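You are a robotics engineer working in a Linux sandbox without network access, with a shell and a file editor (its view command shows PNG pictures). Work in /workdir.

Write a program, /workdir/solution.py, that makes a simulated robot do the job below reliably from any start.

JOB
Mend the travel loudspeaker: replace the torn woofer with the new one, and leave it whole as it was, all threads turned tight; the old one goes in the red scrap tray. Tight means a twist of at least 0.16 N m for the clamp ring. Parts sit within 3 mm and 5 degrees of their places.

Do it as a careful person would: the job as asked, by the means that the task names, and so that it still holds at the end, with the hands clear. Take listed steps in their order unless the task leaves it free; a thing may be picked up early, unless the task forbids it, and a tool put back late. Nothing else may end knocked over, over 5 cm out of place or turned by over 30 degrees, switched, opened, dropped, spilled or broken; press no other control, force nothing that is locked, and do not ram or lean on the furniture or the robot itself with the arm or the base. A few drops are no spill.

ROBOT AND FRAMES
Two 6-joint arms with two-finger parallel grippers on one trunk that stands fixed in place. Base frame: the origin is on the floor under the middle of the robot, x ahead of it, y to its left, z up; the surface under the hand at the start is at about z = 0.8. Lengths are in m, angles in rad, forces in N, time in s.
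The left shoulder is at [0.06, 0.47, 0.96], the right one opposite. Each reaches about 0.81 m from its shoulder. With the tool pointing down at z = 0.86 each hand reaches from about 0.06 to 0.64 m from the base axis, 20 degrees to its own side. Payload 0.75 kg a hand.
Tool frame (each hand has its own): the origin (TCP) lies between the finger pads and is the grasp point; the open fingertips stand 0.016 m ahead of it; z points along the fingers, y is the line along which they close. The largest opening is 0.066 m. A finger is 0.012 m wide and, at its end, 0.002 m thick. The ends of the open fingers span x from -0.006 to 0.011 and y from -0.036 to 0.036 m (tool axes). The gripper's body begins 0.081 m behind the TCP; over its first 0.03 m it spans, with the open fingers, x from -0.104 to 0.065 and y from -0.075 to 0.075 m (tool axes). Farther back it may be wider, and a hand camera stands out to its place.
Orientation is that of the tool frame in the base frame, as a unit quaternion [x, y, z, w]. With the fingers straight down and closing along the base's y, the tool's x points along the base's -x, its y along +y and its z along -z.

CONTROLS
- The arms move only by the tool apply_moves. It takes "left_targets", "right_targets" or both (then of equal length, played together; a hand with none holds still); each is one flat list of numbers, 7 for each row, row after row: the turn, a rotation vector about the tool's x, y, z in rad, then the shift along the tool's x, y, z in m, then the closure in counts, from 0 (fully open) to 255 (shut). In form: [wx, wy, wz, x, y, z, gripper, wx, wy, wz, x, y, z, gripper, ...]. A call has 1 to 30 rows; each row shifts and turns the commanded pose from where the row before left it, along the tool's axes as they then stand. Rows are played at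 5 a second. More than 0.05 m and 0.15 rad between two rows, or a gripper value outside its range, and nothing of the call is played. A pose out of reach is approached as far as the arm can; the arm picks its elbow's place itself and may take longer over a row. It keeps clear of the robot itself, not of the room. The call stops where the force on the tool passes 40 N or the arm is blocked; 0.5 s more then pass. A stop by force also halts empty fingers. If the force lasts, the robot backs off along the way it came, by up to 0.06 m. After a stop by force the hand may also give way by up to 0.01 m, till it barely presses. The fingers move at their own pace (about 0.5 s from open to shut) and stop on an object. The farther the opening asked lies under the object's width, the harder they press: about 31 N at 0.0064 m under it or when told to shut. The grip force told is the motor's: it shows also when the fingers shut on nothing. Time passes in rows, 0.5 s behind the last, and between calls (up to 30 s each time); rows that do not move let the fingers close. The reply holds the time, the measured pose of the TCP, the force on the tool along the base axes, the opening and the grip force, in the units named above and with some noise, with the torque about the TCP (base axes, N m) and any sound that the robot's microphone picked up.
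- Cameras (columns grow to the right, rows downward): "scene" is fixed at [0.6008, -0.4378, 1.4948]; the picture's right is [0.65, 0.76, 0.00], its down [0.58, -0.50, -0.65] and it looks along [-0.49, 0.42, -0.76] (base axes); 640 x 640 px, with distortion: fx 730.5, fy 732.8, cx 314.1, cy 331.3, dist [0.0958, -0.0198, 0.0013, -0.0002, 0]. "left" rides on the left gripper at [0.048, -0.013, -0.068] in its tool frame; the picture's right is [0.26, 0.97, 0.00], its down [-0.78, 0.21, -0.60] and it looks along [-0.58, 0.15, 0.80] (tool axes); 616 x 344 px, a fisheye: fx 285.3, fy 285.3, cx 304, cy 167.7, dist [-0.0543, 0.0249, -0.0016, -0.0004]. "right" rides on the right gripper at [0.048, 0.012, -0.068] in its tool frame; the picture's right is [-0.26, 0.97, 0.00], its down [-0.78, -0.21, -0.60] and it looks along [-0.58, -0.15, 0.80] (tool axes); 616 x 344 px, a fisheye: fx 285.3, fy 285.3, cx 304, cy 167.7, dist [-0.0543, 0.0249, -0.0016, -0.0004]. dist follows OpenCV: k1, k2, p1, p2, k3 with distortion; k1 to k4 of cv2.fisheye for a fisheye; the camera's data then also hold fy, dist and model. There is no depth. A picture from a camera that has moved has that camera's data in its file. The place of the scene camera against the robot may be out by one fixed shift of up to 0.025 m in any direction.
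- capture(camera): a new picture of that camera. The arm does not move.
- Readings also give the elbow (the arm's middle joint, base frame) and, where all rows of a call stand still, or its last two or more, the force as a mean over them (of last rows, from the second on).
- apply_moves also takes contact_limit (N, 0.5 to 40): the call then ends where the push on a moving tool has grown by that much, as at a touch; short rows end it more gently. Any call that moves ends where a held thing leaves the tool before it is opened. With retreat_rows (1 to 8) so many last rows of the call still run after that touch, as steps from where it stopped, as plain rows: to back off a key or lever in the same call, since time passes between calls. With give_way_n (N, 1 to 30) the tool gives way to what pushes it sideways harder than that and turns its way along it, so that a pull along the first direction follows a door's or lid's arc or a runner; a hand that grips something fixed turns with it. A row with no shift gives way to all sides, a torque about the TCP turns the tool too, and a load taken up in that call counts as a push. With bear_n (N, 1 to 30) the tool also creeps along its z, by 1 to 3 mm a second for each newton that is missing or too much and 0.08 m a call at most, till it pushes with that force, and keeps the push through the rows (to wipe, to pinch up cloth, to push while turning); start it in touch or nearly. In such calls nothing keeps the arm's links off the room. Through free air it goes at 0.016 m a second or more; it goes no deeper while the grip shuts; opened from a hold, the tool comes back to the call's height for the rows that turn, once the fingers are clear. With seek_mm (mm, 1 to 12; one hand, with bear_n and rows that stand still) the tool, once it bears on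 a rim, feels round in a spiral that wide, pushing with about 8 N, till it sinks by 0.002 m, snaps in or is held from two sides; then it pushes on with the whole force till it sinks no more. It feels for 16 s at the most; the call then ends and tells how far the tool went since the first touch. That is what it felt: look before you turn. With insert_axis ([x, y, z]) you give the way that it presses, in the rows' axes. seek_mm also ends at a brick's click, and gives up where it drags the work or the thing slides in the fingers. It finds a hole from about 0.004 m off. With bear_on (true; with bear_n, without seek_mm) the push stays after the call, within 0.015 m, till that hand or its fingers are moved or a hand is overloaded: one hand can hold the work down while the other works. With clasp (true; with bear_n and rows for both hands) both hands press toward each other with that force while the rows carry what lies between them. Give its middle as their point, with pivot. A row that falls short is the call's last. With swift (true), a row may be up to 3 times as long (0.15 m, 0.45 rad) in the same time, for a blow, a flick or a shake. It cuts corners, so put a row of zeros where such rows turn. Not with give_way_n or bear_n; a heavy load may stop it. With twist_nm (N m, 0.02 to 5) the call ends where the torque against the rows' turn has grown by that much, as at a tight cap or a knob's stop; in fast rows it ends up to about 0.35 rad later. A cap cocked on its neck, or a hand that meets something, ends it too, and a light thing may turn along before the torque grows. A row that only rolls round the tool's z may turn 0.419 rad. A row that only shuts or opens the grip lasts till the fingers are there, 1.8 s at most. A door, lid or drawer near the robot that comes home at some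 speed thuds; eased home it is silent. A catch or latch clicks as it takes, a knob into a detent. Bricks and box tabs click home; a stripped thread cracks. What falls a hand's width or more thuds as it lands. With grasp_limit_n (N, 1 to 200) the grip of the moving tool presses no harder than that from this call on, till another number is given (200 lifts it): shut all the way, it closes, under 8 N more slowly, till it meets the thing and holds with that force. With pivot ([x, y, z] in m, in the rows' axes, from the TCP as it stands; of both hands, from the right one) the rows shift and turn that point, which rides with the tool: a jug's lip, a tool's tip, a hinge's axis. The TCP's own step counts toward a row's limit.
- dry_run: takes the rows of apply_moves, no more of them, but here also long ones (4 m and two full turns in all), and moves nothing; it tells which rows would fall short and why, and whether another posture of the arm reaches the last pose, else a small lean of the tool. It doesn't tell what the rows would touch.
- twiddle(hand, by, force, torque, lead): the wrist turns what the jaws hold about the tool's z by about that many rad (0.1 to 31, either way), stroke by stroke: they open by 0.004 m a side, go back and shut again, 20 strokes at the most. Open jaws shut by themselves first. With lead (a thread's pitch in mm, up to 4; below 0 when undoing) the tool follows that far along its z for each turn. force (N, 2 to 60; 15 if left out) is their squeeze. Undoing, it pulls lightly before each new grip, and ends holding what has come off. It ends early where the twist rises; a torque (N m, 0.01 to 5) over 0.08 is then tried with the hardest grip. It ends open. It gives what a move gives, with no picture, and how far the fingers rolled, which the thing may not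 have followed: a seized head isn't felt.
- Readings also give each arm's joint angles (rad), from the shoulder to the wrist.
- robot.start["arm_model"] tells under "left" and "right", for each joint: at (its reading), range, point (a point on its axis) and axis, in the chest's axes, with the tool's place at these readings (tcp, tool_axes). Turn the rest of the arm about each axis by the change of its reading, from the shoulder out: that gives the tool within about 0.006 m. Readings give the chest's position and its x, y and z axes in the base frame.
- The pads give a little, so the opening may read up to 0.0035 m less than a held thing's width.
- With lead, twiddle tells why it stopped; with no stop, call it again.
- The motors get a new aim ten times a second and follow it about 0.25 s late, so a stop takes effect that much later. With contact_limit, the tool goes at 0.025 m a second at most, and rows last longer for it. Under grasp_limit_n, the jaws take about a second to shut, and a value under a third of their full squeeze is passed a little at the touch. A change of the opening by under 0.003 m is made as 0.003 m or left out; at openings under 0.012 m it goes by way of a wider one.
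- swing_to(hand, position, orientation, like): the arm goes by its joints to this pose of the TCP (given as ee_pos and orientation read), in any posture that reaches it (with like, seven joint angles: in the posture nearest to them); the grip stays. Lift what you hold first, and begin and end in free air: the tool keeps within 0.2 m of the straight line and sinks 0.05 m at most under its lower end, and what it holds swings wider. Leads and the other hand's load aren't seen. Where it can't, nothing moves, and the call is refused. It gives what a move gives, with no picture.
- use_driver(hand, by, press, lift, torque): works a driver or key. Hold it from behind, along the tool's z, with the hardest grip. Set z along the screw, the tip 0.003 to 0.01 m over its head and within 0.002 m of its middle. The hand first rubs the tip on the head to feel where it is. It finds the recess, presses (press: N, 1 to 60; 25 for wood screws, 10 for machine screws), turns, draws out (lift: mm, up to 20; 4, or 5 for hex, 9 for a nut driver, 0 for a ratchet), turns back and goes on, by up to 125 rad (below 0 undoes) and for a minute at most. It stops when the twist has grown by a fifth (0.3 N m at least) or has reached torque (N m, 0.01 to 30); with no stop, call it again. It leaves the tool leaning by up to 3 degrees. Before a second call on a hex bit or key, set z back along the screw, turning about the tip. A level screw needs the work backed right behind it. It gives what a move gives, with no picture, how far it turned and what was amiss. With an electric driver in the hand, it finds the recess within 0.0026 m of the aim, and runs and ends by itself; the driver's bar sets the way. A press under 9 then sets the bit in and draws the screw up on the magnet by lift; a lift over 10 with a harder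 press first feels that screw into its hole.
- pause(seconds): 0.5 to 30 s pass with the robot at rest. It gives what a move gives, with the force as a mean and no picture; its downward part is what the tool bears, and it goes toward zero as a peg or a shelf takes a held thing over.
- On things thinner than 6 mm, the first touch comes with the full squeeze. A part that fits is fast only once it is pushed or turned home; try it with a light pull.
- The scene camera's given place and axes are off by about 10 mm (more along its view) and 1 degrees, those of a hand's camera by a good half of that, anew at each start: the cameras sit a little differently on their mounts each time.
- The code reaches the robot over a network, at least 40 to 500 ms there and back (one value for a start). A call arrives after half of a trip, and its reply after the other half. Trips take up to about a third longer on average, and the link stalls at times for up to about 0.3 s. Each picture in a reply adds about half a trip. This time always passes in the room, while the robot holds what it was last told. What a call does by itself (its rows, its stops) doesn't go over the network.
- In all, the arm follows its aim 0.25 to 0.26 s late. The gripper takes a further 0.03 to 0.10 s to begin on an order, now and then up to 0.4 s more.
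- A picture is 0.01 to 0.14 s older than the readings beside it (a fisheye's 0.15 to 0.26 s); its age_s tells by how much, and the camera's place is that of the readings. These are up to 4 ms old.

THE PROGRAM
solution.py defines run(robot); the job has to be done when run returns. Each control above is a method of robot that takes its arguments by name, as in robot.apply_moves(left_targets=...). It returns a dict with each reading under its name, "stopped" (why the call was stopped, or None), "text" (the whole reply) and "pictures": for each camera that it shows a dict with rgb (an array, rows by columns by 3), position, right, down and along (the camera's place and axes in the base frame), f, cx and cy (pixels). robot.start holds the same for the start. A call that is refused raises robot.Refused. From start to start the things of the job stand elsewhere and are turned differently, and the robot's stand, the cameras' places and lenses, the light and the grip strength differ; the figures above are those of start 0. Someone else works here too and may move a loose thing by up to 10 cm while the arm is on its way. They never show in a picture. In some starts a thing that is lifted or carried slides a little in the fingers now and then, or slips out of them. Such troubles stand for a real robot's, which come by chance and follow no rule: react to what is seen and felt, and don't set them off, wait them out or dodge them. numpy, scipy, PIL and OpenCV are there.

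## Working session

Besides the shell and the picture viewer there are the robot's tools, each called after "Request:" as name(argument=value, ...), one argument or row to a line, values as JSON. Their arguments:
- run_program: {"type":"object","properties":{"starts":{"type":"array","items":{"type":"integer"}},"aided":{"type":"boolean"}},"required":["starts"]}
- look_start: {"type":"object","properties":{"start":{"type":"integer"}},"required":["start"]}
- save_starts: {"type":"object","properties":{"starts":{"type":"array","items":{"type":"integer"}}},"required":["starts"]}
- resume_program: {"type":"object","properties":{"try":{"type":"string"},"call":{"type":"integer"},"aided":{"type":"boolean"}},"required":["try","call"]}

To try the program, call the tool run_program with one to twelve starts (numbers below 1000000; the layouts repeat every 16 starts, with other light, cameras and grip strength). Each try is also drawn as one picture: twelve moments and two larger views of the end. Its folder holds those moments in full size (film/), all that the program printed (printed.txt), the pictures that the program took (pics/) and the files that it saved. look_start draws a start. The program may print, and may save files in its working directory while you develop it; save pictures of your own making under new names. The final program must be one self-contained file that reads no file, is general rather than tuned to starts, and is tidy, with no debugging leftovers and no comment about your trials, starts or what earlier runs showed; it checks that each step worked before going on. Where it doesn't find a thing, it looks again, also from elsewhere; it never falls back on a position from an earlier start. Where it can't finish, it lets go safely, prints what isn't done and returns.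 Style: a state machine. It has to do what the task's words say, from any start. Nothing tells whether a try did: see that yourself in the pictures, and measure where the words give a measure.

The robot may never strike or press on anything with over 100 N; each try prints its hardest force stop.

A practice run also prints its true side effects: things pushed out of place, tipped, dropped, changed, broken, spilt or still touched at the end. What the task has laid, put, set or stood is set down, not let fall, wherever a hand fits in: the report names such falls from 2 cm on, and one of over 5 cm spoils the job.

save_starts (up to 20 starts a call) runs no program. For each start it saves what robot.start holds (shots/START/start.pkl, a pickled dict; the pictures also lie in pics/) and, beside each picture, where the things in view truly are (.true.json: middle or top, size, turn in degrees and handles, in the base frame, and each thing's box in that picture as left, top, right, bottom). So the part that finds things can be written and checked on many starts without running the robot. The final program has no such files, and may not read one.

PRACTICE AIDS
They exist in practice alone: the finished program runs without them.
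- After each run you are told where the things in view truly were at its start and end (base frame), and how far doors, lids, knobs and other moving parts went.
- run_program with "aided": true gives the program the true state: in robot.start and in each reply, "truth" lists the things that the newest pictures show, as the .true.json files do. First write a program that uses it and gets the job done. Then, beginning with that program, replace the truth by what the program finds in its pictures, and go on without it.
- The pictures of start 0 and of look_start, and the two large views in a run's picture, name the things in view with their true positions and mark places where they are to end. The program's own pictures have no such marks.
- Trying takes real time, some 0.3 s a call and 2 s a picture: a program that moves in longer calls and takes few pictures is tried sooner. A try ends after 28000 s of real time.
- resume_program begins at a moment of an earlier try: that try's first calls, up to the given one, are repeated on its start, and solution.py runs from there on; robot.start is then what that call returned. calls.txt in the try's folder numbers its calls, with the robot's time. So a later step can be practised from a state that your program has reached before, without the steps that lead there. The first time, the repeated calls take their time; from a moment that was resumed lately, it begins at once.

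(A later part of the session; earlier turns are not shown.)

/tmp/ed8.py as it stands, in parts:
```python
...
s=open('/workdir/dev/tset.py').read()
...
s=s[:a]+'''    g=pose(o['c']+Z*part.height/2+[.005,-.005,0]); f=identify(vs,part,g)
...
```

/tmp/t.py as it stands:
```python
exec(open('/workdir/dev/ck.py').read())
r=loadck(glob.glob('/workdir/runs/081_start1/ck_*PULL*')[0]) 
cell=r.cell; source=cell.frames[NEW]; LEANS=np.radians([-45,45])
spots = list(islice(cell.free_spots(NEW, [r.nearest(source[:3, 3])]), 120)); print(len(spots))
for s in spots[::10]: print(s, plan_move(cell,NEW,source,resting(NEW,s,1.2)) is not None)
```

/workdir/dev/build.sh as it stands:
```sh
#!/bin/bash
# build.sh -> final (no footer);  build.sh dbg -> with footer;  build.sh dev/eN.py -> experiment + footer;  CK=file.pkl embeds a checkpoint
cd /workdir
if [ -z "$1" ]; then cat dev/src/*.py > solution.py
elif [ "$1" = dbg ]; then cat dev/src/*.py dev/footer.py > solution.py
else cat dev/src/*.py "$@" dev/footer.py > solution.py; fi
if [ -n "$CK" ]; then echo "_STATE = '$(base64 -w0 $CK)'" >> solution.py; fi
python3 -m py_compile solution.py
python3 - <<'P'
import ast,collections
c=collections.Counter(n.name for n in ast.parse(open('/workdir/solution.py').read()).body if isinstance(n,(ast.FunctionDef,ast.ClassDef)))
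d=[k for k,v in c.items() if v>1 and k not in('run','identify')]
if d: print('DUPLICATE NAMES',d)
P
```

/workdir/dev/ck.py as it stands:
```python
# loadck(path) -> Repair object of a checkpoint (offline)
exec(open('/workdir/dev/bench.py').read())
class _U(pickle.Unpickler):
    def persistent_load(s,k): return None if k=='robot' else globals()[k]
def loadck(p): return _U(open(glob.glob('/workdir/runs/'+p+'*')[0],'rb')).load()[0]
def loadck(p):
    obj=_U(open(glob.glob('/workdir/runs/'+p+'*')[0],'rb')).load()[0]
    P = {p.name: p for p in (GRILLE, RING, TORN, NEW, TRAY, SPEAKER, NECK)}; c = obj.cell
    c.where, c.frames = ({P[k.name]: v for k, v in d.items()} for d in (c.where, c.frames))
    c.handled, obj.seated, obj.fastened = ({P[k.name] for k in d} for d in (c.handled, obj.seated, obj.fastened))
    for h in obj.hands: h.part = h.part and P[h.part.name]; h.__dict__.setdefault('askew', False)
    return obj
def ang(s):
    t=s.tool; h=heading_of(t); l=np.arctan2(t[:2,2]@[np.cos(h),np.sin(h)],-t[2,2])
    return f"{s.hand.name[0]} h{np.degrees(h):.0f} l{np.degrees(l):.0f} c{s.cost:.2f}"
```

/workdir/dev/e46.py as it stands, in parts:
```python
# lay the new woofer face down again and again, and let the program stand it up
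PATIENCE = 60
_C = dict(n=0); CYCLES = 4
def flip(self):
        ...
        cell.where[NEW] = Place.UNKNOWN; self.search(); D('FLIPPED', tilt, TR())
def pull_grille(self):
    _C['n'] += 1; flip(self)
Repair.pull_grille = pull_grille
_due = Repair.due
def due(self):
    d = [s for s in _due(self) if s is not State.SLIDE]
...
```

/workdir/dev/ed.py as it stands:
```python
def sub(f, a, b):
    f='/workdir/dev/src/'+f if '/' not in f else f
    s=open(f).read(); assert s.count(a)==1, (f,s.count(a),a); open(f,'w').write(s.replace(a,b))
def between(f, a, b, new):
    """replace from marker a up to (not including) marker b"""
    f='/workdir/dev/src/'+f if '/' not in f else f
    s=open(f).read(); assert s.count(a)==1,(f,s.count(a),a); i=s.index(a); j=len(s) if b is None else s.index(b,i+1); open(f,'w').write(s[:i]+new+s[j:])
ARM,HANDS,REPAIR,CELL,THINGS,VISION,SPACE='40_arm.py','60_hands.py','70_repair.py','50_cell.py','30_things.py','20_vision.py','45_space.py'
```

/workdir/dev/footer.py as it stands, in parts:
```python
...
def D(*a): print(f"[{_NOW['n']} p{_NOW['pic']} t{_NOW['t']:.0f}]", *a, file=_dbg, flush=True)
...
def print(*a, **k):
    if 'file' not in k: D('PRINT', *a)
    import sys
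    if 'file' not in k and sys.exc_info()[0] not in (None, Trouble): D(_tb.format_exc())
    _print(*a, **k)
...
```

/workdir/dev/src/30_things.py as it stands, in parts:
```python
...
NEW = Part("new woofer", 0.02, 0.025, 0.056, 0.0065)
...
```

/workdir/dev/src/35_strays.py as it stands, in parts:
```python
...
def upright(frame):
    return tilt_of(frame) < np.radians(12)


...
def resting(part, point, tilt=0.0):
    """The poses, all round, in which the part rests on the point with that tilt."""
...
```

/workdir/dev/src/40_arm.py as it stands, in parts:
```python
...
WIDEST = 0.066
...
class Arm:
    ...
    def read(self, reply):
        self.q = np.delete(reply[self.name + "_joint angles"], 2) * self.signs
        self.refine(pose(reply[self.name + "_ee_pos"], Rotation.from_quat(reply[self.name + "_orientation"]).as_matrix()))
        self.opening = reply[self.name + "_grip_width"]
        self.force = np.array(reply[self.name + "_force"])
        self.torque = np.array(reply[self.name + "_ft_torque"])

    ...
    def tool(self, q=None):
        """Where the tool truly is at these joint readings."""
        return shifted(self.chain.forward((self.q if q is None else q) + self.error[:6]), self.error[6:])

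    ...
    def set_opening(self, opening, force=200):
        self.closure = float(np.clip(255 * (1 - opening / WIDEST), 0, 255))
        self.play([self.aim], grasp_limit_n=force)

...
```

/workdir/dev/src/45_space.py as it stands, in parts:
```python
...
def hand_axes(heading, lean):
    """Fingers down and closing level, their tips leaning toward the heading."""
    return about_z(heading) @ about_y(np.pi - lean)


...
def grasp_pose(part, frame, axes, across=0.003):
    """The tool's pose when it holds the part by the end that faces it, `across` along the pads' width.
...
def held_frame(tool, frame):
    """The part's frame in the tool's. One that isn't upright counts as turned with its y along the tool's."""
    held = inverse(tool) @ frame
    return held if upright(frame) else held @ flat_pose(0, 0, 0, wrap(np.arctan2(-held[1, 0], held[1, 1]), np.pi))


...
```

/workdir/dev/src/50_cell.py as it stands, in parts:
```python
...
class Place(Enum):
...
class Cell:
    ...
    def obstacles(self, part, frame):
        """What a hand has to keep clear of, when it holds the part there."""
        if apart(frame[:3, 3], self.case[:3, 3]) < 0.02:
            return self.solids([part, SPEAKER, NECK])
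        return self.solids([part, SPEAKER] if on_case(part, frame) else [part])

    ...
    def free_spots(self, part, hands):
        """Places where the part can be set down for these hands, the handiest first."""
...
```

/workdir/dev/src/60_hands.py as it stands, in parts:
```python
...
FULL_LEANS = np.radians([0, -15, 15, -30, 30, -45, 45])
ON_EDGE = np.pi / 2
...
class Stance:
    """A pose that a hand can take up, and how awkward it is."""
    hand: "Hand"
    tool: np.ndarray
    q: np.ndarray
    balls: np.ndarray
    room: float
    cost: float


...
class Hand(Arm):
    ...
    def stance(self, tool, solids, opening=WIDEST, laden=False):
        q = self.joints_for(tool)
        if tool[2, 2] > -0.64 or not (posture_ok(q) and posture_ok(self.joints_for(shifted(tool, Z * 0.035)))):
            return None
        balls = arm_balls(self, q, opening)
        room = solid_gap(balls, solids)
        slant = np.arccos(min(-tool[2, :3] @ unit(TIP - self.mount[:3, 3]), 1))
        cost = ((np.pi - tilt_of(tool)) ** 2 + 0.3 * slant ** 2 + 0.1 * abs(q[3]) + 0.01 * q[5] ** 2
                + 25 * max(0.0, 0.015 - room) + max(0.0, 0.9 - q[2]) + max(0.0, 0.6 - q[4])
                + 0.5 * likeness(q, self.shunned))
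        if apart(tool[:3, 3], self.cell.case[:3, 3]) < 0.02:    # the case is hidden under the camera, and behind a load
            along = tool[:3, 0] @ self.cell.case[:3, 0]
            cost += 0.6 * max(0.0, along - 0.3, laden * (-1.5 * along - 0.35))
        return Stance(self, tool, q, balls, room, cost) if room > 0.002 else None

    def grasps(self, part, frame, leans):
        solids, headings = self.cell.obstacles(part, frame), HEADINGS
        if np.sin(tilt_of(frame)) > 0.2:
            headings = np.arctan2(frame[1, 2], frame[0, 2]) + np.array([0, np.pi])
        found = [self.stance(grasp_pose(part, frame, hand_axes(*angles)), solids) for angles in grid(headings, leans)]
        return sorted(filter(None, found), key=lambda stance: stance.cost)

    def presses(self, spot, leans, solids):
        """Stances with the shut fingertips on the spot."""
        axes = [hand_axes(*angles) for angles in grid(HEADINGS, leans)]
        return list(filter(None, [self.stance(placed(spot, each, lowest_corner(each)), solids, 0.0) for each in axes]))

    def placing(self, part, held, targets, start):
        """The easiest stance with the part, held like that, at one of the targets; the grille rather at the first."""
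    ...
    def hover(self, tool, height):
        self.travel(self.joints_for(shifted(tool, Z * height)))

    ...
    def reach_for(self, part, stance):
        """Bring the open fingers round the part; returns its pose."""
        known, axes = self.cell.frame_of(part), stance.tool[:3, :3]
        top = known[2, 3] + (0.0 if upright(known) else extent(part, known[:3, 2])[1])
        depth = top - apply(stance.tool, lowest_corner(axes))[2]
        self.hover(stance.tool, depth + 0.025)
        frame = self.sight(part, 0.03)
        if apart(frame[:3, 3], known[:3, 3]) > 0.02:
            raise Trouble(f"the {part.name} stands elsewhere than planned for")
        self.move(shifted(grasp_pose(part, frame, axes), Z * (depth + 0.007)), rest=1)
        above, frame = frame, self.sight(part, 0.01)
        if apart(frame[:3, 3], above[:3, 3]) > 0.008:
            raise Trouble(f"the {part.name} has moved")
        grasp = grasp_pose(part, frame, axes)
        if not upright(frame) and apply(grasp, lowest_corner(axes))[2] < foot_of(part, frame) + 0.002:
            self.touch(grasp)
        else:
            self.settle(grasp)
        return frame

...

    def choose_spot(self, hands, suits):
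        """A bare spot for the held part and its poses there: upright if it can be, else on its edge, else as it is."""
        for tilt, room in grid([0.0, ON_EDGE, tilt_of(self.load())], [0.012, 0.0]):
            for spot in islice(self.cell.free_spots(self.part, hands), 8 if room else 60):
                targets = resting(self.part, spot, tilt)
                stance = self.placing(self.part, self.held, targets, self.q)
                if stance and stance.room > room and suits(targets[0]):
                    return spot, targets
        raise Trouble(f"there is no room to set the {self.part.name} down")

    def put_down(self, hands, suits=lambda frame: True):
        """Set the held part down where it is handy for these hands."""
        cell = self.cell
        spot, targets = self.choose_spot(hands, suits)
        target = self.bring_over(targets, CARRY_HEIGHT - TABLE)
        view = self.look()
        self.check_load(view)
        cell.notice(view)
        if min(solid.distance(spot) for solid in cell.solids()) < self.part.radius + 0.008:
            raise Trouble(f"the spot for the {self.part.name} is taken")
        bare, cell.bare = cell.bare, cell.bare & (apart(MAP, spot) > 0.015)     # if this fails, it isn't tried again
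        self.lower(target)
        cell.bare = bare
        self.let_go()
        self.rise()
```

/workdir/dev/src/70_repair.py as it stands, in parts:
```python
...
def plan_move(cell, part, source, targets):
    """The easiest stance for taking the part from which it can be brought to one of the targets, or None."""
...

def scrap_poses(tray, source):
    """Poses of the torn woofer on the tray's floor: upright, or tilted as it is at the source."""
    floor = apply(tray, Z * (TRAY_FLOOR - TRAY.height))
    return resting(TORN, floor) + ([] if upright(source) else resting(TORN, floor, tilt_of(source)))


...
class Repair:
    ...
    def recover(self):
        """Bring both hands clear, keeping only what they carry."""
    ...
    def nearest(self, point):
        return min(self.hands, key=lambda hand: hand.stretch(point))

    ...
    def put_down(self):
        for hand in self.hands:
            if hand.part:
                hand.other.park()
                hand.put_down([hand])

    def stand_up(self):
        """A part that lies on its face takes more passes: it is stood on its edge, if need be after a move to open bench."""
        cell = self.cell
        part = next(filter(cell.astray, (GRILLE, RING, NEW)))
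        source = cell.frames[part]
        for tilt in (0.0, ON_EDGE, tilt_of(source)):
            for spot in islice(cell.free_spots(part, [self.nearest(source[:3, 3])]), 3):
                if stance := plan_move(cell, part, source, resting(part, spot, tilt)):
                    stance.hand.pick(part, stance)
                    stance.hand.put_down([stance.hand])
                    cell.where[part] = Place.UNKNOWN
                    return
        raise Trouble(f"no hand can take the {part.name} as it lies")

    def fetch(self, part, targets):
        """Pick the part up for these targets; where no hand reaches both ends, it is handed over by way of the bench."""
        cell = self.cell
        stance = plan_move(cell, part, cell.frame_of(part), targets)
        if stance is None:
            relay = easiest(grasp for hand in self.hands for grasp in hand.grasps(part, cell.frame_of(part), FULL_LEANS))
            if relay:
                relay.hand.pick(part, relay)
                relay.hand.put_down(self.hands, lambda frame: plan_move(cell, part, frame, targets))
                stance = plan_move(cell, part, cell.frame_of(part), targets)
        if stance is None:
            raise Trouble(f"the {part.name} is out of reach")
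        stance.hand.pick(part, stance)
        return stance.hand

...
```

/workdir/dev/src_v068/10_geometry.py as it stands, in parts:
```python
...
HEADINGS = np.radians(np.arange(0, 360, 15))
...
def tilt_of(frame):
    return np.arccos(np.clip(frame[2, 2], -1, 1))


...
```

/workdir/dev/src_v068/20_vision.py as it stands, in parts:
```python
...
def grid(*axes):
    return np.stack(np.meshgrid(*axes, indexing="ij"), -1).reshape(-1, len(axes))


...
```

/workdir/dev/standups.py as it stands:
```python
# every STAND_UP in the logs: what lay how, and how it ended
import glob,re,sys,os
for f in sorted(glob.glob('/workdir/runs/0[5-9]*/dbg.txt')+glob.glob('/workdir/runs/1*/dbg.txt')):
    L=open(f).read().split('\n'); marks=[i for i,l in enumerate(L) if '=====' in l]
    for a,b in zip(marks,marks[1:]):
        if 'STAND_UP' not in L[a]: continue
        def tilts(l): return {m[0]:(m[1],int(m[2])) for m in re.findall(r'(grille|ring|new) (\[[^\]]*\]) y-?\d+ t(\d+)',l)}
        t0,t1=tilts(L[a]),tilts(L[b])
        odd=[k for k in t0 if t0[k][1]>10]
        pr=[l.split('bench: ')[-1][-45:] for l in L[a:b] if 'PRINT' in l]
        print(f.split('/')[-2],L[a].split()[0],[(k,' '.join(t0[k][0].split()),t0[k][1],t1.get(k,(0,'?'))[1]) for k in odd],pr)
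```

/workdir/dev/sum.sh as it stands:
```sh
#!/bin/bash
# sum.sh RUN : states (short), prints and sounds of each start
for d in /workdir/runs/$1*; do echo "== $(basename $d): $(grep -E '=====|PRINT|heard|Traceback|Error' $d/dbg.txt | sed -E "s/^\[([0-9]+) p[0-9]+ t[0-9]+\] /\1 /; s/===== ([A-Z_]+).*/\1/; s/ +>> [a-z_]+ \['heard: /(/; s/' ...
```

```bash
cd /workdir; sed -i "s#loadck(glob.glob('/workdir/runs/081_start1/ck_\*PULL\*')\[0\])#loadck('081_start1/ck_*PULL')#" /tmp/t.py; python3 /tmp/t.py
```

```text
120
[ 0.27 -0.12  0.8 ] True
[ 0.42 -0.12  0.8 ] True
[ 0.33 -0.18  0.8 ] True
[ 0.38 -0.18  0.8 ] True
[ 0.4  -0.01  0.8 ] True
[ 0.24 -0.04  0.8 ] True
[ 0.33 -0.22  0.8 ] True
[ 0.44 -0.03  0.8 ] True
[ 0.25 -0.18  0.8 ] True
[0.23 0.02 0.8 ] True
[ 0.43 -0.25  0.8 ] True
[ 0.48 -0.23  0.8 ] True
```

Request:
run_program(
  starts=[1,3,6],
  aided=true,
)

```text
start 1: the program ran to its end; ended at 571 s after 321 calls; force stops 0; side effects: none; picture: runs/082_start1/film.png
truly, at the start (base frame, m): travel loudspeaker middle [0.316, -0.037, 0.824], turned -57.0 degrees; new woofer middle [0.266, -0.24, 0.812], turned 141.0 degrees; clamp ring middle [0.299, -0.011, 0.851], turned -57.0 degrees; round grille middle [0.299, -0.011, 0.852], turned -57.0 degrees; torn woofer middle [0.299, -0.011, 0.843], turned -57.0 degrees; red scrap tray top [0.29, 0.14, 0.804], turned -87.0 degrees; scrap tray middle [0.29, 0.14, 0.812], turned -87.0 degrees; screw tray middle [0.55, -0.405, 0.804], turned -90.0 degrees; bottom cover middle [0.601, -0.1, 0.802], turned -88.0 degrees; index card middle [0.54, 0.165, 0.801], turned 0.0 degrees; right-channel speaker middle [0.652, -0.392, 0.805], turned -90.0 degrees; fault note middle [0.61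, 0.02, 0.802], turned -82.0 degrees
truly, at the end (base frame, m): travel loudspeaker middle [0.316, -0.037, 0.824], turned -57.0 degrees; new woofer middle [0.226, 0.011, 0.816], turned 113.0 degrees; clamp ring middle [0.299, -0.011, 0.851], turned -57.0 degrees; round grille middle [0.299, -0.011, 0.852], turned -57.0 degrees; torn woofer middle [0.299, -0.011, 0.843], turned -57.0 degrees; red scrap tray top [0.29, 0.14, 0.804], turned -87.0 degrees; screw tray middle [0.55, -0.405, 0.804], turned -90.0 degrees; battery link middle [0.574, -0.439, 0.804], turned -82.0 degrees; right-channel speaker middle [0.652, -0.392, 0.805], turned -90.0 degrees; laptop middle [0.613, -0.7, 0.813], turned -90.0 degrees; scrap tray middle [0.29, 0.14, 0.812], turned -87.0 degrees; port board middle [0.682, -0.542, 0.817], turned -90.0 degrees; laptop lid middle [0.611, -0.7, 0.802], turned to -0.0 degrees (shut 0.0, open 125.0); index card middle [0.54, 0.165, 0.801], turned 0.0 degrees
truly, parts that move: laptop lid turns from 0 (shut) to 125 (open) degrees: -0 at the start, -0 to -0 on the way, -0 at the end; glue drying box power key slides from 0 (shut) to 2 (open) mm: -0 at the start, -0 to -0 on the way, -0 at the end
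pull the grille off: the new woofer is not where it was
pull the grille off: no flip plan
stand a fallen part on the bench: no hand can take the new woofer as it lies
stand a fallen part on the bench: no hand can take the new woofer as it lies
stand a fallen part on the bench: no hand can take the new woofer as it lies
stand a fallen part on the bench: no hand can take the new woofer as it lies
stand a fallen part on the bench: no hand can take the new woofer as it lies
stand a fallen part on the bench: no hand can take the new woofer as it lies
stand a fallen part on the bench: no hand can take the new woofer as it lies
stand a fallen part on the bench: no hand can take the new woofer as it lies
stand a fallen part on the bench: no hand can take the new woofer as it lies
stand a fallen part on the bench: no hand can take the new woofer as it lies
stand a fallen part on the bench: no hand can take the new woofer as it lies
stand a fallen part on the bench: no hand can take the new woofer as it lies
stand a fallen part on the bench: no hand can take the new woofer as it lies
stand a fallen part on the bench: no hand can take the new woofer as it lies
stand a fallen part on the bench: no hand can take the new woofer as it lies
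stand a fallen part on the bench: no hand can take the new woofer as it lies
stand a fallen part on the bench: no hand can take the new woofer as it lies
stand a fallen part on the bench: no hand can take the new woofer as it lies
stand a fallen part on the bench: no hand can take the new woofer as it lies
Not done: stand a fallen part on the bench; pull the grille off; unscrew the clamp ring; put the torn woofer in the scrap tray; put the new woofer in; set the clamp ring on its thread; turn the clamp ring tight; set the grille on; press the grille home; check the work.

start 3: the program ran to its end; ended at 776 s after 369 calls; force stops 0; side effects: none; picture: runs/082_start3/film.png
truly, at the start (base frame, m): travel loudspeaker middle [0.392, 0.09, 0.824], turned -43.0 degrees; new woofer middle [0.422, -0.028, 0.812], turned -83.0 degrees; clamp ring middle [0.369, 0.111, 0.851], turned -43.0 degrees; round grille middle [0.369, 0.111, 0.852], turned -43.0 degrees; torn woofer middle [0.369, 0.111, 0.843], turned -43.0 degrees; red scrap tray top [0.34, 0.24, 0.804], turned -87.0 degrees; scrap tray middle [0.34, 0.24, 0.812], turned -87.0 degrees; index card middle [0.59, 0.265, 0.801], turned 0.0 degrees; bottom cover middle [0.651, 0.0, 0.802], turned -88.0 degrees; rubber stamp middle [0.695, 0.235, 0.833], turned -90.0 degrees; fault note middle [0.66, 0.12, 0.802], turned -82.0 degrees; ink pad middle [0.75, 0.295, 0.805], turned -90.0 degrees; screw tray middle [0.6, -0.305, 0.804], turned -90.0 degrees
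truly, at the end (base frame, m): travel loudspeaker middle [0.392, 0.09, 0.824], turned -43.0 degrees; new woofer middle [0.315, -0.006, 0.812], turned -147.0 degrees; clamp ring middle [0.369, 0.111, 0.851], turned -43.0 degrees; round grille middle [0.369, 0.111, 0.852], turned -43.0 degrees; torn woofer middle [0.369, 0.111, 0.843], turned -43.0 degrees; red scrap tray top [0.34, 0.24, 0.804], turned -87.0 degrees; scrap tray middle [0.34, 0.24, 0.812], turned -87.0 degrees; bottom cover middle [0.651, 0.0, 0.802], turned -88.0 degrees; index card middle [0.59, 0.265, 0.801], turned 0.0 degrees; fault note middle [0.66, 0.12, 0.802], turned -82.0 degrees; board screw middle [0.614, -0.259, 0.805], turned -90.0 degrees; board screw middle [0.614, -0.278, 0.805], turned -50.0 degrees; board screw middle [0.63, -0.263, 0.805], turned -10.0 degrees; screw tray middle [0.6, -0.305, 0.804], turned -90.0 degrees
truly, parts that move: laptop lid turns from 0 (shut) to 125 (open) degrees: -0 at the start, -0 to -0 on the way, -0 at the end; glue drying box power key slides from 0 (shut) to 2 (open) mm: -0 at the start, -0 to -0 on the way, -0 at the end
pull the grille off: no flip plan
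pull the grille off: no flip plan
pull the grille off: no flip plan
The loudspeaker is mended.

start 6: the program ran to its end; ended at 963 s after 446 calls; force stops 0; side effects: none; picture: runs/082_start6/film.png
truly, at the start (base frame, m): travel loudspeaker middle [0.36, -0.162, 0.824], turned -75.0 degrees; new woofer middle [0.262, -0.066, 0.812], turned 167.0 degrees; clamp ring middle [0.352, -0.132, 0.851], turned -75.0 degrees; round grille middle [0.352, -0.132, 0.852], turned -75.0 degrees; torn woofer middle [0.352, -0.132, 0.843], turned -75.0 degrees; red scrap tray top [0.326, 0.034, 0.804], turned 96.0 degrees; scrap tray middle [0.326, 0.034, 0.812], turned 96.0 degrees; screw tray middle [0.55, -0.355, 0.804], turned -90.0 degrees; battery link middle [0.574, -0.389, 0.804], turned -82.0 degrees; index card middle [0.54, 0.215, 0.801], turned 0.0 degrees; fault note middle [0.61, 0.07, 0.802], turned -82.0 degrees; bottom cover middle [0.601, -0.05, 0.802], turned -88.0 degrees; right-channel speaker middle [0.652, -0.342, 0.805], turned -90.0 degrees; rubber stamp middle [0.645, 0.185, 0.833], turned -90.0 degrees; port board middle [0.682, -0.492, 0.817], turned -90.0 degrees; five point driver middle [0.775, -0.331, 0.872], turned -90.0 degrees
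truly, at the end (base frame, m): travel loudspeaker middle [0.36, -0.162, 0.824], turned -75.0 degrees; new woofer middle [0.438, -0.104, 0.812], turned 12.0 degrees; clamp ring middle [0.352, -0.132, 0.851], turned -75.0 degrees; round grille middle [0.352, -0.132, 0.852], turned -75.0 degrees; torn woofer middle [0.352, -0.132, 0.843], turned -75.0 degrees; red scrap tray top [0.326, 0.034, 0.804], turned 96.0 degrees; scrap tray middle [0.326, 0.034, 0.812], turned 96.0 degrees; bottom cover middle [0.601, -0.05, 0.802], turned -88.0 degrees; fault note middle [0.61, 0.07, 0.802], turned -82.0 degrees; screw tray middle [0.555, -0.356, 0.804], turned -90.0 degrees; battery link middle [0.579, -0.39, 0.804], turned -82.0 degrees; right-channel speaker middle [0.652, -0.342, 0.805], turned -90.0 degrees; index card middle [0.54, 0.215, 0.801], turned 0.0 degrees; rubber stamp middle [0.645, 0.185, 0.833], turned -90.0 degrees; driver block middle [0.775, -0.35, 0.821], turned -90.0 degrees; glue drying box middle [0.85, -0.08, 0.831], turned -90.0 degrees
truly, parts that move: laptop lid turns from 0 (shut) to 125 (open) degrees: -0 at the start, -0 to -0 on the way, -0 at the end
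pull the grille off: no flip plan
pull the grille off: the new woofer stands elsewhere than planned for
pull the grille off: no flip plan
The loudspeaker is mended.
```

```bash
cd /workdir; python3 dev/standups.py | grep ^082 | cut -c1-170; dev/sum.sh 082 | cut -c1-700
```

```text
082_start1 [78 [('new', '[ 383 -199 812]', 180, 66)] []
082_start1 [111 [('new', '[ 278 -147 817]', 66, 0)] []
082_start1 [181 [('new', '[394 176 817]', 66, 0)] []
082_start1 [244 [('new', '[226 11 816]', 67, 67)] ['no hand can take the new woofer as it lies']
082_start1 [248 [('new', '[226 11 816]', 67, 67)] ['no hand can take the new woofer as it lies']
082_start1 [252 [('new', '[226 11 816]', 67, 67)] ['no hand can take the new woofer as it lies']
082_start1 [256 [('new', '[226 11 816]', 67, 67)] ['no hand can take the new woofer as it lies']
082_start1 [260 [('new', '[226 11 816]', 67, 67)] ['no hand can take the new woofer as it lies']
082_start1 [264 [('new', '[226 11 816]', 67, 67)] ['no hand can take the new woofer as it lies']
082_start1 [268 [('new', '[226 11 816]', 67, 67)] ['no hand can take the new woofer as it lies']
082_start1 [272 [('new', '[226 11 816]', 67, 67)] ['no hand can take the new woofer as it lies']
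082_start1 [276 [('new', '[226 11 816]', 67, 67)] ['no hand can take the new woofer as it lies']
082_start1 [280 [('new', '[226 11 816]', 67, 67)] ['no hand can take the new woofer as it lies']
082_start1 [284 [('new', '[226 11 816]', 67, 67)] ['no hand can take the new woofer as it lies']
082_start1 [288 [('new', '[226 11 816]', 67, 67)] ['no hand can take the new woofer as it lies']
082_start1 [292 [('new', '[226 11 816]', 67, 67)] ['no hand can take the new woofer as it lies']
082_start1 [296 [('new', '[226 11 816]', 67, 67)] ['no hand can take the new woofer as it lies']
082_start1 [300 [('new', '[226 11 816]', 67, 67)] ['no hand can take the new woofer as it lies']
082_start1 [304 [('new', '[226 11 816]', 67, 67)] ['no hand can take the new woofer as it lies']
082_start1 [308 [('new', '[226 11 816]', 67, 67)] ['no hand can take the new woofer as it lies']
082_start1 [312 [('new', '[226 11 816]', 67, 67)] ['no hand can take the new woofer as it lies']
082_start1 [316 [('new', '[226 11 816]', 67, 67)] ['no hand can take the new woofer as it lies', 'le on; press the grille home; check the work.']
082_start3 [54 [('new', '[309 34 817]', 66, 0)] []
082_start3 [145 [('new', '[441 152 812]', 180, 67)] []
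082_start3 [175 [('new', '[302 39 816]', 67, 66)] []
082_start3 [204 [('new', '[307 55 817]', 66, 0)] []
082_start3 [270 [('new', '[329 57 817]', 66, 0)] []
082_start3 [338 [('new', '[377 21 817]', 66, 0)] []
082_start6 [54 [('new', '[ 252 -178 817]', 66, 66)] []
082_start6 [83 [('new', '[ 274 -154 817]', 66, 0)] []
082_start6 [150 [('new', '[ 425 -103 817]', 66, 66)] []
082_start6 [181 [('new', '[ 450 -114 817]', 66, 0)] []
082_start6 [269 [('new', '[ 341 -284 812]', 180, 66)] []
082_start6 [300 [('new', '[ 265 -142 817]', 66, 66)] []
082_start6 [330 [('new', '[ 273 -143 817]', 66, 66)] []
082_start6 [359 [('new', '[ 279 -151 817]', 66, 66)] []
082_start6 [387 [('new', '[ 273 -143 817]', 66, 66)] []
082_start6 [417 [('new', '[ 275 -148 817]', 66, 0)] []
== 082_start1: 2 SEARCH 3 CALIBRATE 17 SEARCH 18 PULL_GRILLE 78 STAND_UP 105 SEARCH 111 STAND_UP 135 SEARCH 141 PULL_GRILLE 171 !pull the grille off: the new woofer is not where it was 175 SEARCH 181 STAND_UP 205 SEARCH 211 PULL_GRILLE 240 !pull the grille off: no flip plan 244 STAND_UP 244 !stand a fallen part on the bench: no hand can take the new woofer as it lies 248 STAND_UP 248 !stand a fallen part on the bench: no hand can take the new woofer as it lies 252 STAND_UP 252 !stand a fallen part on the bench: no hand can take the new woofer as it lies 256 STAND_UP 256 !stand a fallen part on the bench: no hand can take the new woofer as it lies 260 STAND_UP 260 !stand a fallen part on the 
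== 082_start3: 2 SEARCH 3 CALIBRATE 18 PULL_GRILLE 50 !pull the grille off: no flip plan 54 STAND_UP 77 SEARCH 84 PULL_GRILLE 145 STAND_UP 169 SEARCH 175 STAND_UP 198 SEARCH 204 STAND_UP 230 SEARCH 237 PULL_GRILLE 266 !pull the grille off: no flip plan 270 STAND_UP 296 SEARCH 302 PULL_GRILLE 334 !pull the grille off: no flip plan 338 STAND_UP 361 SEARCH 369 !The loudspeaker is mended. 369 END 
== 082_start6: 2 SEARCH 3 CALIBRATE 19 SEARCH 20 PULL_GRILLE 50 !pull the grille off: no flip plan 54 STAND_UP 77 SEARCH 83 STAND_UP 106 SEARCH 112 PULL_GRILLE 114 !pull the grille off: the new woofer stands elsewhere than planned for 118 PULL_GRILLE 146 !pull the grille off: no flip plan 150 STAND_UP 175 SEARCH 181 STAND_UP 206 SEARCH 212 PULL_GRILLE 269 STAND_UP 294 SEARCH 300 STAND_UP 324 SEARCH 330 STAND_UP 353 SEARCH 359 STAND_UP 381 SEARCH 387 STAND_UP 411 SEARCH 417 STAND_UP 440 SEARCH 446 !The loudspeaker is mended. 446 END 
```

```bash
cd /workdir; cat > /tmp/t.py <<'E'
exec(open('/workdir/dev/ck.py').read())
for name in ['082_start1/ck_0244','082_start3/ck_0175','082_start6/ck_0054','082_start6/ck_0150','082_start6/ck_0300','082_start6/ck_0330','082_start6/ck_0359','082_start6/ck_0387','082_start6/ck_0417']:
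    r=loadck(name); cell=r.cell; source=cell.frames[NEW]
    print(name,source[:3,3]*1e3,'tilt',round(np.degrees(tilt_of(source))),'faces',round(np.degrees(np.arctan2(source[1,2],source[0,2]))),'case',cell.case[:2,3]*1e3,[ang(g) for h in cell.hands for g in h.grasps(NEW,source,FULL_LEANS)])
    done=False
    for tilt in (0.0, ON_EDGE, tilt_of(source)):
        for spot in islice(cell.free_spots(NEW, [r.nearest(source[:3, 3])]), 3):
            if stance := plan_move(cell, NEW, source, resting(NEW, spot, tilt)): print('   plan',round(np.degrees(tilt)),spot[:2]*1e3,ang(stance)); done=True; break
        if done: break
E
python3 /tmp/t.py
```

```text
082_start1/ck_0244 [232.76  22.42 821.28] tilt 68 faces 92 case [305.86 -10.84] []
082_start3/ck_0175 [305.25  55.03 821.1 ] tilt 69 faces 70 case [366.48 116.8 ] ['l h70 l0 c0.15', 'l h70 l-15 c0.17', 'l h-110 l0 c0.28', 'l h-110 l-15 c0.29', 'l h-110 l-30 c0.33', 'l h-110 l15 c0.34', 'l h70 l15 c0.35', 'l h70 l30 c0.72', 'r h70 l0 c0.24', 'r h70 l15 c0.24', 'r h70 l30 c0.71']
   plan 90 [304.  56.] l h70 l0 c0.39
082_start6/ck_0054 [ 262.66 -170.73  821.18] tilt 69 faces 54 case [ 355.75 -134.21] ['r h54 l0 c0.07', 'r h54 l-15 c0.09', 'r h54 l15 c0.35']
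   plan 90 [ 272. -156.] r h54 l0 c0.26
082_start6/ck_0150 [ 427.35 -117.21  821.61] tilt 67 faces -108 case [ 357.7  -134.75] ['r h72 l-15 c0.51', 'r h-108 l15 c0.61']
   plan 90 [ 440. -108.] r h72 l-15 c0.69
082_start6/ck_0300 [ 278.27 -151.7   821.51] tilt 67 faces -45 case [ 356.95 -134.68] ['l h135 l-30 c0.37', 'l h-45 l30 c0.65', 'r h135 l0 c0.36', 'r h-45 l0 c0.37', 'r h135 l-15 c0.42', 'r h-45 l15 c0.53', 'r h135 l-30 c0.57', 'r h-45 l30 c0.86', 'r h-45 l45 c1.41']
   plan 90 [ 272. -152.] r h135 l-15 c0.57
082_start6/ck_0330 [ 272.21 -154.77  821.37] tilt 68 faces -119 case [ 356.98 -134.72] ['r h61 l0 c0.19', 'r h61 l15 c0.32']
   plan 90 [ 272. -152.] r h61 l0 c0.73
082_start6/ck_0359 [ 274.71 -160.35  821.78] tilt 67 faces -139 case [ 357.   -134.73] ['r h41 l0 c0.07', 'r h-139 l0 c0.15', 'r h41 l-15 c0.22', 'r h-139 l-15 c0.25', 'r h41 l15 c0.31', 'r h-139 l15 c0.60']
   plan 90 [ 272. -152.] r h41 l-15 c0.35
082_start6/ck_0387 [ 269.89 -153.16  821.33] tilt 68 faces -134 case [ 357.01 -134.72] ['r h46 l0 c0.07', 'r h-134 l0 c0.16', 'r h-134 l-15 c0.26', 'r h46 l15 c0.31', 'r h46 l-15 c0.35']
   plan 90 [ 272. -152.] r h-134 l0 c0.43
082_start6/ck_0417 [ 268.51 -150.5   821.59] tilt 67 faces -179 case [ 357.03 -134.8 ] ['r h1 l0 c0.08', 'r h-179 l0 c0.11', 'r h1 l-15 c0.12', 'r h-179 l-15 c0.15', 'r h1 l15 c0.27', 'r h-179 l-30 c0.38', 'r h-179 l15 c0.55', 'r h1 l30 c0.90']
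   plan 0 [ 276. -164.] r h-179 l-30 c1.68
```

```bash
cd /workdir; cat > /tmp/p1.py <<'E'
exec(open('/workdir/dev/ed.py').read())
sub(HANDS,'''    q: np.ndarray
    balls: np.ndarray
''','''    q: np.ndarray
    opening: float
    balls: np.ndarray
''')
sub(HANDS,'return Stance(self, tool, q, balls, room, cost)','return Stance(self, tool, q, opening, balls, room, cost)')
between(HANDS,'    def grasps(self','    def presses','''    def grasps(self, part, frame, leans):
        """Stances round the part, the easiest first. For a fallen part the fingers open no wider than they must."""
        solids, headings = self.cell.obstacles(part, frame), HEADINGS
        if np.sin(tilt_of(frame)) > 0.2:
            headings = np.arctan2(frame[1, 2], frame[0, 2]) + np.array([0, np.pi])
        opening = WIDEST if upright(frame) else min(2 * part.radius + 0.012, WIDEST)
        found = [self.stance(grasp_pose(part, frame, hand_axes(*angles)), solids, opening) for angles in grid(headings, leans)]
        return sorted(filter(None, found), key=lambda stance: stance.cost)

''')
sub(HANDS,'''        self.hover(stance.tool, depth + 0.025)
''','''        if stance.opening < WIDEST:
            self.set_opening(stance.opening)
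        self.hover(stance.tool, depth + 0.025)
''')
sub(HANDS,'''                targets = resting(self.part, spot, tilt)
                stance = self.placing(self.part, self.held, targets, self.q)
                if stance and stance.room > room and suits(targets[0]):
                    return spot, targets
''','''                targets = resting(self.part, spot, tilt)
                stance = self.placing(self.part, self.held, targets, self.q)
                if stance and stance.room > room and (targets := suitable(targets)):
                    if self.placing(self.part, self.held, targets, self.q):
                        return spot, targets
''')
sub(HANDS,'def choose_spot(self, hands, suits):','def choose_spot(self, hands, suitable):')
sub(HANDS,'''    def put_down(self, hands, suits=lambda frame: True):
        """Set the held part down where it is handy for these hands."""
        cell = self.cell
        spot, targets = self.choose_spot(hands, suits)''','''    def put_down(self, hands, suitable=list):
        """Set the held part down where it is handy for these hands, in one of the poses that `suitable` picks out."""
        cell = self.cell
        spot, targets = self.choose_spot(hands, suitable)''')
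sub(REPAIR,'lambda frame: plan_move(cell, part, frame, targets))','lambda poses: plan_move(cell, part, poses[0], targets) and poses)')
sub(REPAIR,'''def scrap_poses(tray''','''def can_be_righted(cell, part, frame):
    """Whether a hand has room to take the part, lying like that, with a full lean toward its top."""
    grasps = (grasp for hand in cell.hands for grasp in hand.grasps(part, frame, FULL_LEANS[-2:]) if grasp.room > 0.012)
    return upright(frame) or any(-grasp.tool[:3, 2] @ frame[:3, 2] > np.cos(tilt_of(frame) - 0.7) for grasp in grasps)


def scrap_poses(tray''')
sub(REPAIR,'''        """A part that lies on its face takes more passes: it is stood on its edge, if need be after a move to open bench."""''',
'''        """A part that can't be righted as it lies takes more passes: it is first laid on its edge, or on open bench."""''')
sub(REPAIR,'''stance.hand.put_down([stance.hand])
''','''stance.hand.put_down([stance.hand], lambda poses: [each for each in poses if can_be_righted(cell, part, each)])
''')
E
python3 /tmp/p1.py; grep -n "Stance(" dev/src/*.py; cat >> /tmp/t.py <<'E'
    if done:
        h=stance.hand; h.part=NEW; h.held=held_frame(stance.tool,source); h.q=stance.q; cell.where[NEW]=Place.HAND; t0=time.time()
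        try:
            spot,tg=h.choose_spot([h],lambda poses:[e for e in poses if can_be_righted(cell,NEW,e)]); s=h.placing(NEW,h.held,tg,h.q); f=s.tool@h.held
            print('   put',spot[:2]*1e3,len(tg),'tilt',round(np.degrees(tilt_of(f))),'faces',round(np.degrees(np.arctan2(f[1,2],f[0,2]))),ang(s),round(time.time()-t0,1))
        except Trouble as e: print(e,time.time()-t0)
E
python3 /tmp/t.py | cut -c1-200
```

```text
dev/src/60_hands.py:70:        return Stance(self, tool, q, opening, balls, room, cost) if room > 0.002 else None
082_start1/ck_0244 [232.76  22.42 821.28] tilt 68 faces 92 case [305.86 -10.84] ['l h92 l-15 c0.32', 'l h-88 l15 c0.42', 'l h92 l0 c0.43', 'l h92 l-30 c0.85', 'l h-88 l30 c1.07', 'r h92 l-15 c0.31', '
   plan 0 [372.  44.] l h-88 l30 c1.74
   put [372.  44.] 12 tilt 0 faces 0 l h90 l-38 c0.68 0.0
082_start3/ck_0175 [305.25  55.03 821.1 ] tilt 69 faces 70 case [366.48 116.8 ] ['l h70 l0 c0.15', 'l h70 l-15 c0.18', 'l h-110 l0 c0.28', 'l h-110 l-15 c0.29', 'l h-110 l-30 c0.33', 'l h-110 l15 c0.3
   plan 90 [304.  56.] l h70 l0 c0.39
   put [304.  56.] 12 tilt 90 faces -75 l h-75 l-21 c0.24 0.5
082_start6/ck_0054 [ 262.66 -170.73  821.18] tilt 69 faces 54 case [ 355.75 -134.21] ['r h54 l0 c0.07', 'r h54 l-15 c0.09', 'r h54 l15 c0.35', 'r h54 l-30 c0.70']
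   plan 0 [ 272. -156.] r h54 l-30 c1.72
   put [ 272. -156.] 12 tilt 0 faces 60 r h-30 l39 c1.02 0.0
082_start6/ck_0150 [ 427.35 -117.21  821.61] tilt 67 faces -108 case [ 357.7  -134.75] ['r h72 l0 c0.38', 'r h72 l-15 c0.42', 'r h-108 l0 c0.47', 'r h-108 l15 c0.52']
   plan 90 [ 440. -108.] r h72 l-15 c0.60
   put [ 440. -108.] 8 tilt 90 faces -30 r h150 l8 c0.23 0.4
082_start6/ck_0300 [ 278.27 -151.7   821.51] tilt 67 faces -45 case [ 356.95 -134.68] ['l h135 l-30 c0.37', 'l h-45 l30 c0.64', 'r h135 l0 c0.24', 'r h-45 l0 c0.27', 'r h135 l-15 c0.31', 'r h-45 l15 c
   plan 90 [ 272. -152.] r h135 l-15 c0.47
   put [ 272. -152.] 2 tilt 90 faces 120 r h-60 l8 c0.48 0.5
082_start6/ck_0330 [ 272.21 -154.77  821.37] tilt 68 faces -119 case [ 356.98 -134.72] ['r h61 l0 c0.13', 'r h61 l15 c0.32']
   plan 90 [ 272. -152.] r h61 l0 c0.67
   put [ 272. -152.] 2 tilt 90 faces 120 r h-60 l22 c0.73 0.5
082_start6/ck_0359 [ 274.71 -160.35  821.78] tilt 67 faces -139 case [ 357.   -134.73] ['r h41 l0 c0.07', 'r h-139 l0 c0.15', 'r h41 l-15 c0.24', 'r h-139 l-15 c0.25', 'r h41 l15 c0.31', 'r h-139 l15 
   plan 90 [ 272. -152.] r h41 l-15 c0.38
   put [ 272. -152.] 2 tilt 90 faces 120 r h-60 l8 c0.45 0.5
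082_start6/ck_0387 [ 269.89 -153.16  821.33] tilt 68 faces -134 case [ 357.01 -134.72] ['r h46 l0 c0.07', 'r h-134 l0 c0.16', 'r h-134 l-15 c0.26', 'r h46 l15 c0.31', 'r h46 l-15 c0.34']
   plan 90 [ 272. -152.] r h-134 l0 c0.43
   put [ 272. -152.] 2 tilt 90 faces 120 r h120 l-22 c0.56 0.5
082_start6/ck_0417 [ 268.51 -150.5   821.59] tilt 67 faces -179 case [ 357.03 -134.8 ] ['r h1 l0 c0.08', 'r h-179 l0 c0.11', 'r h1 l-15 c0.12', 'r h-179 l-15 c0.15', 'r h1 l15 c0.27', 'r h-179 l-30 c0
   plan 0 [ 276. -164.] r h-179 l-30 c1.68
   put [ 440. -108.] 12 tilt 0 faces 60 r h150 l37 c0.95 0.1
```

```bash
cd /workdir; python3 - <<'E'
exec(open('/workdir/dev/ed.py').read())
sub(REPAIR,"[self.nearest(source[:3, 3])]), 3):","[self.nearest(source[:3, 3])]), 8):")
sub('/workdir/dev/e46.py','PATIENCE = 60','PATIENCE = 22')
sub('/workdir/dev/e46.py','''def pull_grille(self):
    _C['n'] += 1; flip(self)
''','''def pull_grille(self):
    _C['n'] += 1
    try: flip(self)
    except Trouble as e: D('harness', e); self.recover()
''')
E
dev/build.sh dev/e46.py
```

```text
(no output)
```

Request:
run_program(
  starts=[1,6,10,11],
  aided=true,
)

```text
start 1: the program ran to its end; ended at 421 s after 216 calls; force stops 0; side effects: none; picture: runs/083_start1/film.png
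truly, at the start (base frame, m): travel loudspeaker middle [0.316, -0.037, 0.824], turned -57.0 degrees; new woofer middle [0.266, -0.24, 0.812], turned 141.0 degrees; clamp ring middle [0.299, -0.011, 0.851], turned -57.0 degrees; round grille middle [0.299, -0.011, 0.852], turned -57.0 degrees; torn woofer middle [0.299, -0.011, 0.843], turned -57.0 degrees; red scrap tray top [0.29, 0.14, 0.804], turned -87.0 degrees; scrap tray middle [0.29, 0.14, 0.812], turned -87.0 degrees; screw tray middle [0.55, -0.405, 0.804], turned -90.0 degrees; bottom cover middle [0.601, -0.1, 0.802], turned -88.0 degrees; index card middle [0.54, 0.165, 0.801], turned 0.0 degrees; right-channel speaker middle [0.652, -0.392, 0.805], turned -90.0 degrees; fault note middle [0.61, 0.02, 0.802], turned -82.0 degrees
truly, at the end (base frame, m): travel loudspeaker middle [0.316, -0.037, 0.824], turned -57.0 degrees; new woofer middle [0.266, -0.114, 0.812], turned -121.0 degrees; clamp ring middle [0.299, -0.011, 0.851], turned -57.0 degrees; round grille middle [0.299, -0.011, 0.852], turned -57.0 degrees; torn woofer middle [0.299, -0.011, 0.843], turned -57.0 degrees; red scrap tray top [0.29, 0.14, 0.804], turned -87.0 degrees; scrap tray middle [0.29, 0.14, 0.812], turned -87.0 degrees; bottom cover middle [0.601, -0.1, 0.802], turned -88.0 degrees; fault note middle [0.61, 0.02, 0.802], turned -82.0 degrees; board screw middle [0.564, -0.359, 0.805], turned -90.0 degrees; index card middle [0.54, 0.165, 0.801], turned 0.0 degrees; screw tray middle [0.55, -0.405, 0.804], turned -90.0 degrees; battery link middle [0.574, -0.439, 0.804], turned -82.0 degrees
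truly, parts that move: laptop lid turns from 0 (shut) to 125 (open) degrees: -0 at the start, -0 to -0 on the way, -0 at the end
stand a fallen part on the bench: the new woofer is not where it was
The loudspeaker is mended.

start 6: the program ran to its end; ended at 843 s after 383 calls; force stops 0; side effects: none; picture: runs/083_start6/film.png
truly, at the start (base frame, m): travel loudspeaker middle [0.36, -0.162, 0.824], turned -75.0 degrees; new woofer middle [0.262, -0.066, 0.812], turned 167.0 degrees; clamp ring middle [0.352, -0.132, 0.851], turned -75.0 degrees; round grille middle [0.352, -0.132, 0.852], turned -75.0 degrees; torn woofer middle [0.352, -0.132, 0.843], turned -75.0 degrees; red scrap tray top [0.326, 0.034, 0.804], turned 96.0 degrees; scrap tray middle [0.326, 0.034, 0.812], turned 96.0 degrees; screw tray middle [0.55, -0.355, 0.804], turned -90.0 degrees; battery link middle [0.574, -0.389, 0.804], turned -82.0 degrees; index card middle [0.54, 0.215, 0.801], turned 0.0 degrees; fault note middle [0.61, 0.07, 0.802], turned -82.0 degrees; bottom cover middle [0.601, -0.05, 0.802], turned -88.0 degrees; right-channel speaker middle [0.652, -0.342, 0.805], turned -90.0 degrees; rubber stamp middle [0.645, 0.185, 0.833], turned -90.0 degrees; port board middle [0.682, -0.492, 0.817], turned -90.0 degrees; five point driver middle [0.775, -0.331, 0.872], turned -90.0 degrees
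truly, at the end (base frame, m): travel loudspeaker middle [0.36, -0.162, 0.824], turned -75.0 degrees; new woofer middle [0.305, -0.201, 0.812], turned -150.0 degrees; clamp ring middle [0.352, -0.132, 0.851], turned -75.0 degrees; round grille middle [0.352, -0.132, 0.852], turned -75.0 degrees; torn woofer middle [0.352, -0.132, 0.843], turned -75.0 degrees; red scrap tray top [0.326, 0.034, 0.804], turned 96.0 degrees; screw tray middle [0.55, -0.355, 0.804], turned -90.0 degrees; battery link middle [0.574, -0.389, 0.804], turned -82.0 degrees; board screw middle [0.564, -0.328, 0.805], turned -50.0 degrees; board screw middle [0.564, -0.309, 0.805], turned -90.0 degrees; board screw middle [0.58, -0.332, 0.805], turned 30.0 degrees; board screw middle [0.58, -0.313, 0.805], turned -10.0 degrees; laptop middle [0.613, -0.65, 0.813], turned -90.0 degrees; laptop lid middle [0.611, -0.65, 0.802], turned to -0.0 degrees (shut 0.0, open 125.0); port board middle [0.682, -0.492, 0.817], turned -90.0 degrees; right-channel speaker middle [0.652, -0.342, 0.805], turned -90.0 degrees
truly, parts that move: laptop lid turns from 0 (shut) to 125 (open) degrees: -0 at the start, -0 to -0 on the way, -0 at the end; glue drying box power key slides from 0 (shut) to 2 (open) mm: -0 at the start, -0 to -0 on the way, -0 at the end
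stand a fallen part on the bench: the new woofer is not where it was
stand a fallen part on the bench: the new woofer is not where it was
stand a fallen part on the bench: the new woofer is not where it was
stand a fallen part on the bench: the new woofer is not where it was
stand a fallen part on the bench: the new woofer is not where it was
stand a fallen part on the bench: the new woofer is not where it was
Not done: stand a fallen part on the bench; pull the grille off; unscrew the clamp ring; put the torn woofer in the scrap tray; put the new woofer in; set the clamp ring on its thread; turn the clamp ring tight; set the grille on; press the grille home; check the work.

start 10: the program ran to its end; ended at 863 s after 387 calls; force stops 0; side effects: none; picture: runs/083_start10/film.png
truly, at the start (base frame, m): travel loudspeaker middle [0.297, -0.164, 0.824], turned -97.0 degrees; new woofer middle [0.456, -0.228, 0.812], turned 34.0 degrees; clamp ring middle [0.3, -0.133, 0.851], turned -97.0 degrees; round grille middle [0.3, -0.133, 0.852], turned -97.0 degrees; torn woofer middle [0.3, -0.133, 0.843], turned -97.0 degrees; red scrap tray top [0.427, -0.083, 0.804], turned 130.0 degrees; scrap tray middle [0.427, -0.083, 0.812], turned 130.0 degrees; screw tray middle [0.6, -0.505, 0.804], turned -90.0 degrees; battery link middle [0.624, -0.539, 0.804], turned -82.0 degrees; index card middle [0.59, 0.065, 0.801], turned 0.0 degrees; bottom cover middle [0.651, -0.2, 0.802], turned -88.0 degrees; right-channel speaker middle [0.702, -0.492, 0.805], turned -90.0 degrees; fault note middle [0.66, -0.08, 0.802], turned -82.0 degrees; star driver middle [0.825, -0.445, 0.872], turned -90.0 degrees
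truly, at the end (base frame, m): travel loudspeaker middle [0.297, -0.164, 0.824], turned -97.0 degrees; new woofer middle [0.332, -0.021, 0.812], turned 62.0 degrees; clamp ring middle [0.3, -0.133, 0.851], turned -97.0 degrees; round grille middle [0.3, -0.133, 0.852], turned -97.0 degrees; red scrap tray top [0.427, -0.083, 0.804], turned 130.0 degrees; scrap tray middle [0.427, -0.083, 0.812], turned 130.0 degrees; index card middle [0.59, 0.065, 0.801], turned 0.0 degrees; bottom cover middle [0.651, -0.2, 0.802], turned -88.0 degrees; ink pad middle [0.75, 0.095, 0.805], turned -90.0 degrees
The loudspeaker is mended.

start 11: the program ran to its end; ended at 777 s after 389 calls; force stops 0; side effects: none; picture: runs/083_start11/film.png
truly, at the start (base frame, m): travel loudspeaker middle [0.324, 0.084, 0.824], turned -91.0 degrees; new woofer middle [0.441, 0.09, 0.812], turned 146.0 degrees; clamp ring middle [0.324, 0.115, 0.851], turned -91.0 degrees; round grille middle [0.324, 0.115, 0.852], turned -91.0 degrees; torn woofer middle [0.324, 0.115, 0.843], turned -91.0 degrees; red scrap tray top [0.34, 0.24, 0.804], turned -87.0 degrees; scrap tray middle [0.34, 0.24, 0.812], turned -87.0 degrees; bottom cover middle [0.651, 0.0, 0.802], turned -88.0 degrees; index card middle [0.59, 0.265, 0.801], turned 0.0 degrees; screw tray middle [0.6, -0.305, 0.804], turned -90.0 degrees
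truly, at the end (base frame, m): travel loudspeaker middle [0.324, 0.084, 0.824], turned -91.0 degrees; new woofer middle [0.41, 0.138, 0.812], turned -93.0 degrees; clamp ring middle [0.324, 0.115, 0.851], turned -91.0 degrees; round grille middle [0.324, 0.115, 0.852], turned -91.0 degrees; torn woofer middle [0.324, 0.115, 0.843], turned -91.0 degrees; red scrap tray top [0.338, 0.241, 0.804], turned -87.0 degrees; scrap tray middle [0.338, 0.241, 0.812], turned -87.0 degrees; index card middle [0.59, 0.265, 0.801], turned 0.0 degrees; fault note middle [0.66, 0.12, 0.802], turned -82.0 degrees; bottom cover middle [0.651, 0.0, 0.802], turned -88.0 degrees; rubber stamp middle [0.695, 0.235, 0.833], turned -90.0 degrees; ink pad middle [0.75, 0.295, 0.805], turned -90.0 degrees; screw tray middle [0.6, -0.305, 0.804], turned -90.0 degrees; laptop middle [0.663, -0.6, 0.813], turned -90.0 degrees; battery link middle [0.624, -0.339, 0.804], turned -82.0 degrees; board screw middle [0.614, -0.278, 0.805], turned -50.0 degrees
truly, parts that move: laptop lid turns from 0 (shut) to 125 (open) degrees: -0 at the start, -0 to -0 on the way, -0 at the end; glue drying box power key slides from 0 (shut) to 2 (open) mm: -0 at the start, -0 to -0 on the way, -0 at the end; desk lamp switch slides from 0 (shut) to 2 (open) mm: -0 at the start, -0 to -0 on the way, -0 at the end
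stand a fallen part on the bench: the new woofer is not where it was
stand a fallen part on the bench: the left arm was stopped in row 9 (left hand): the held thing left the tool
The loudspeaker is mended.
```

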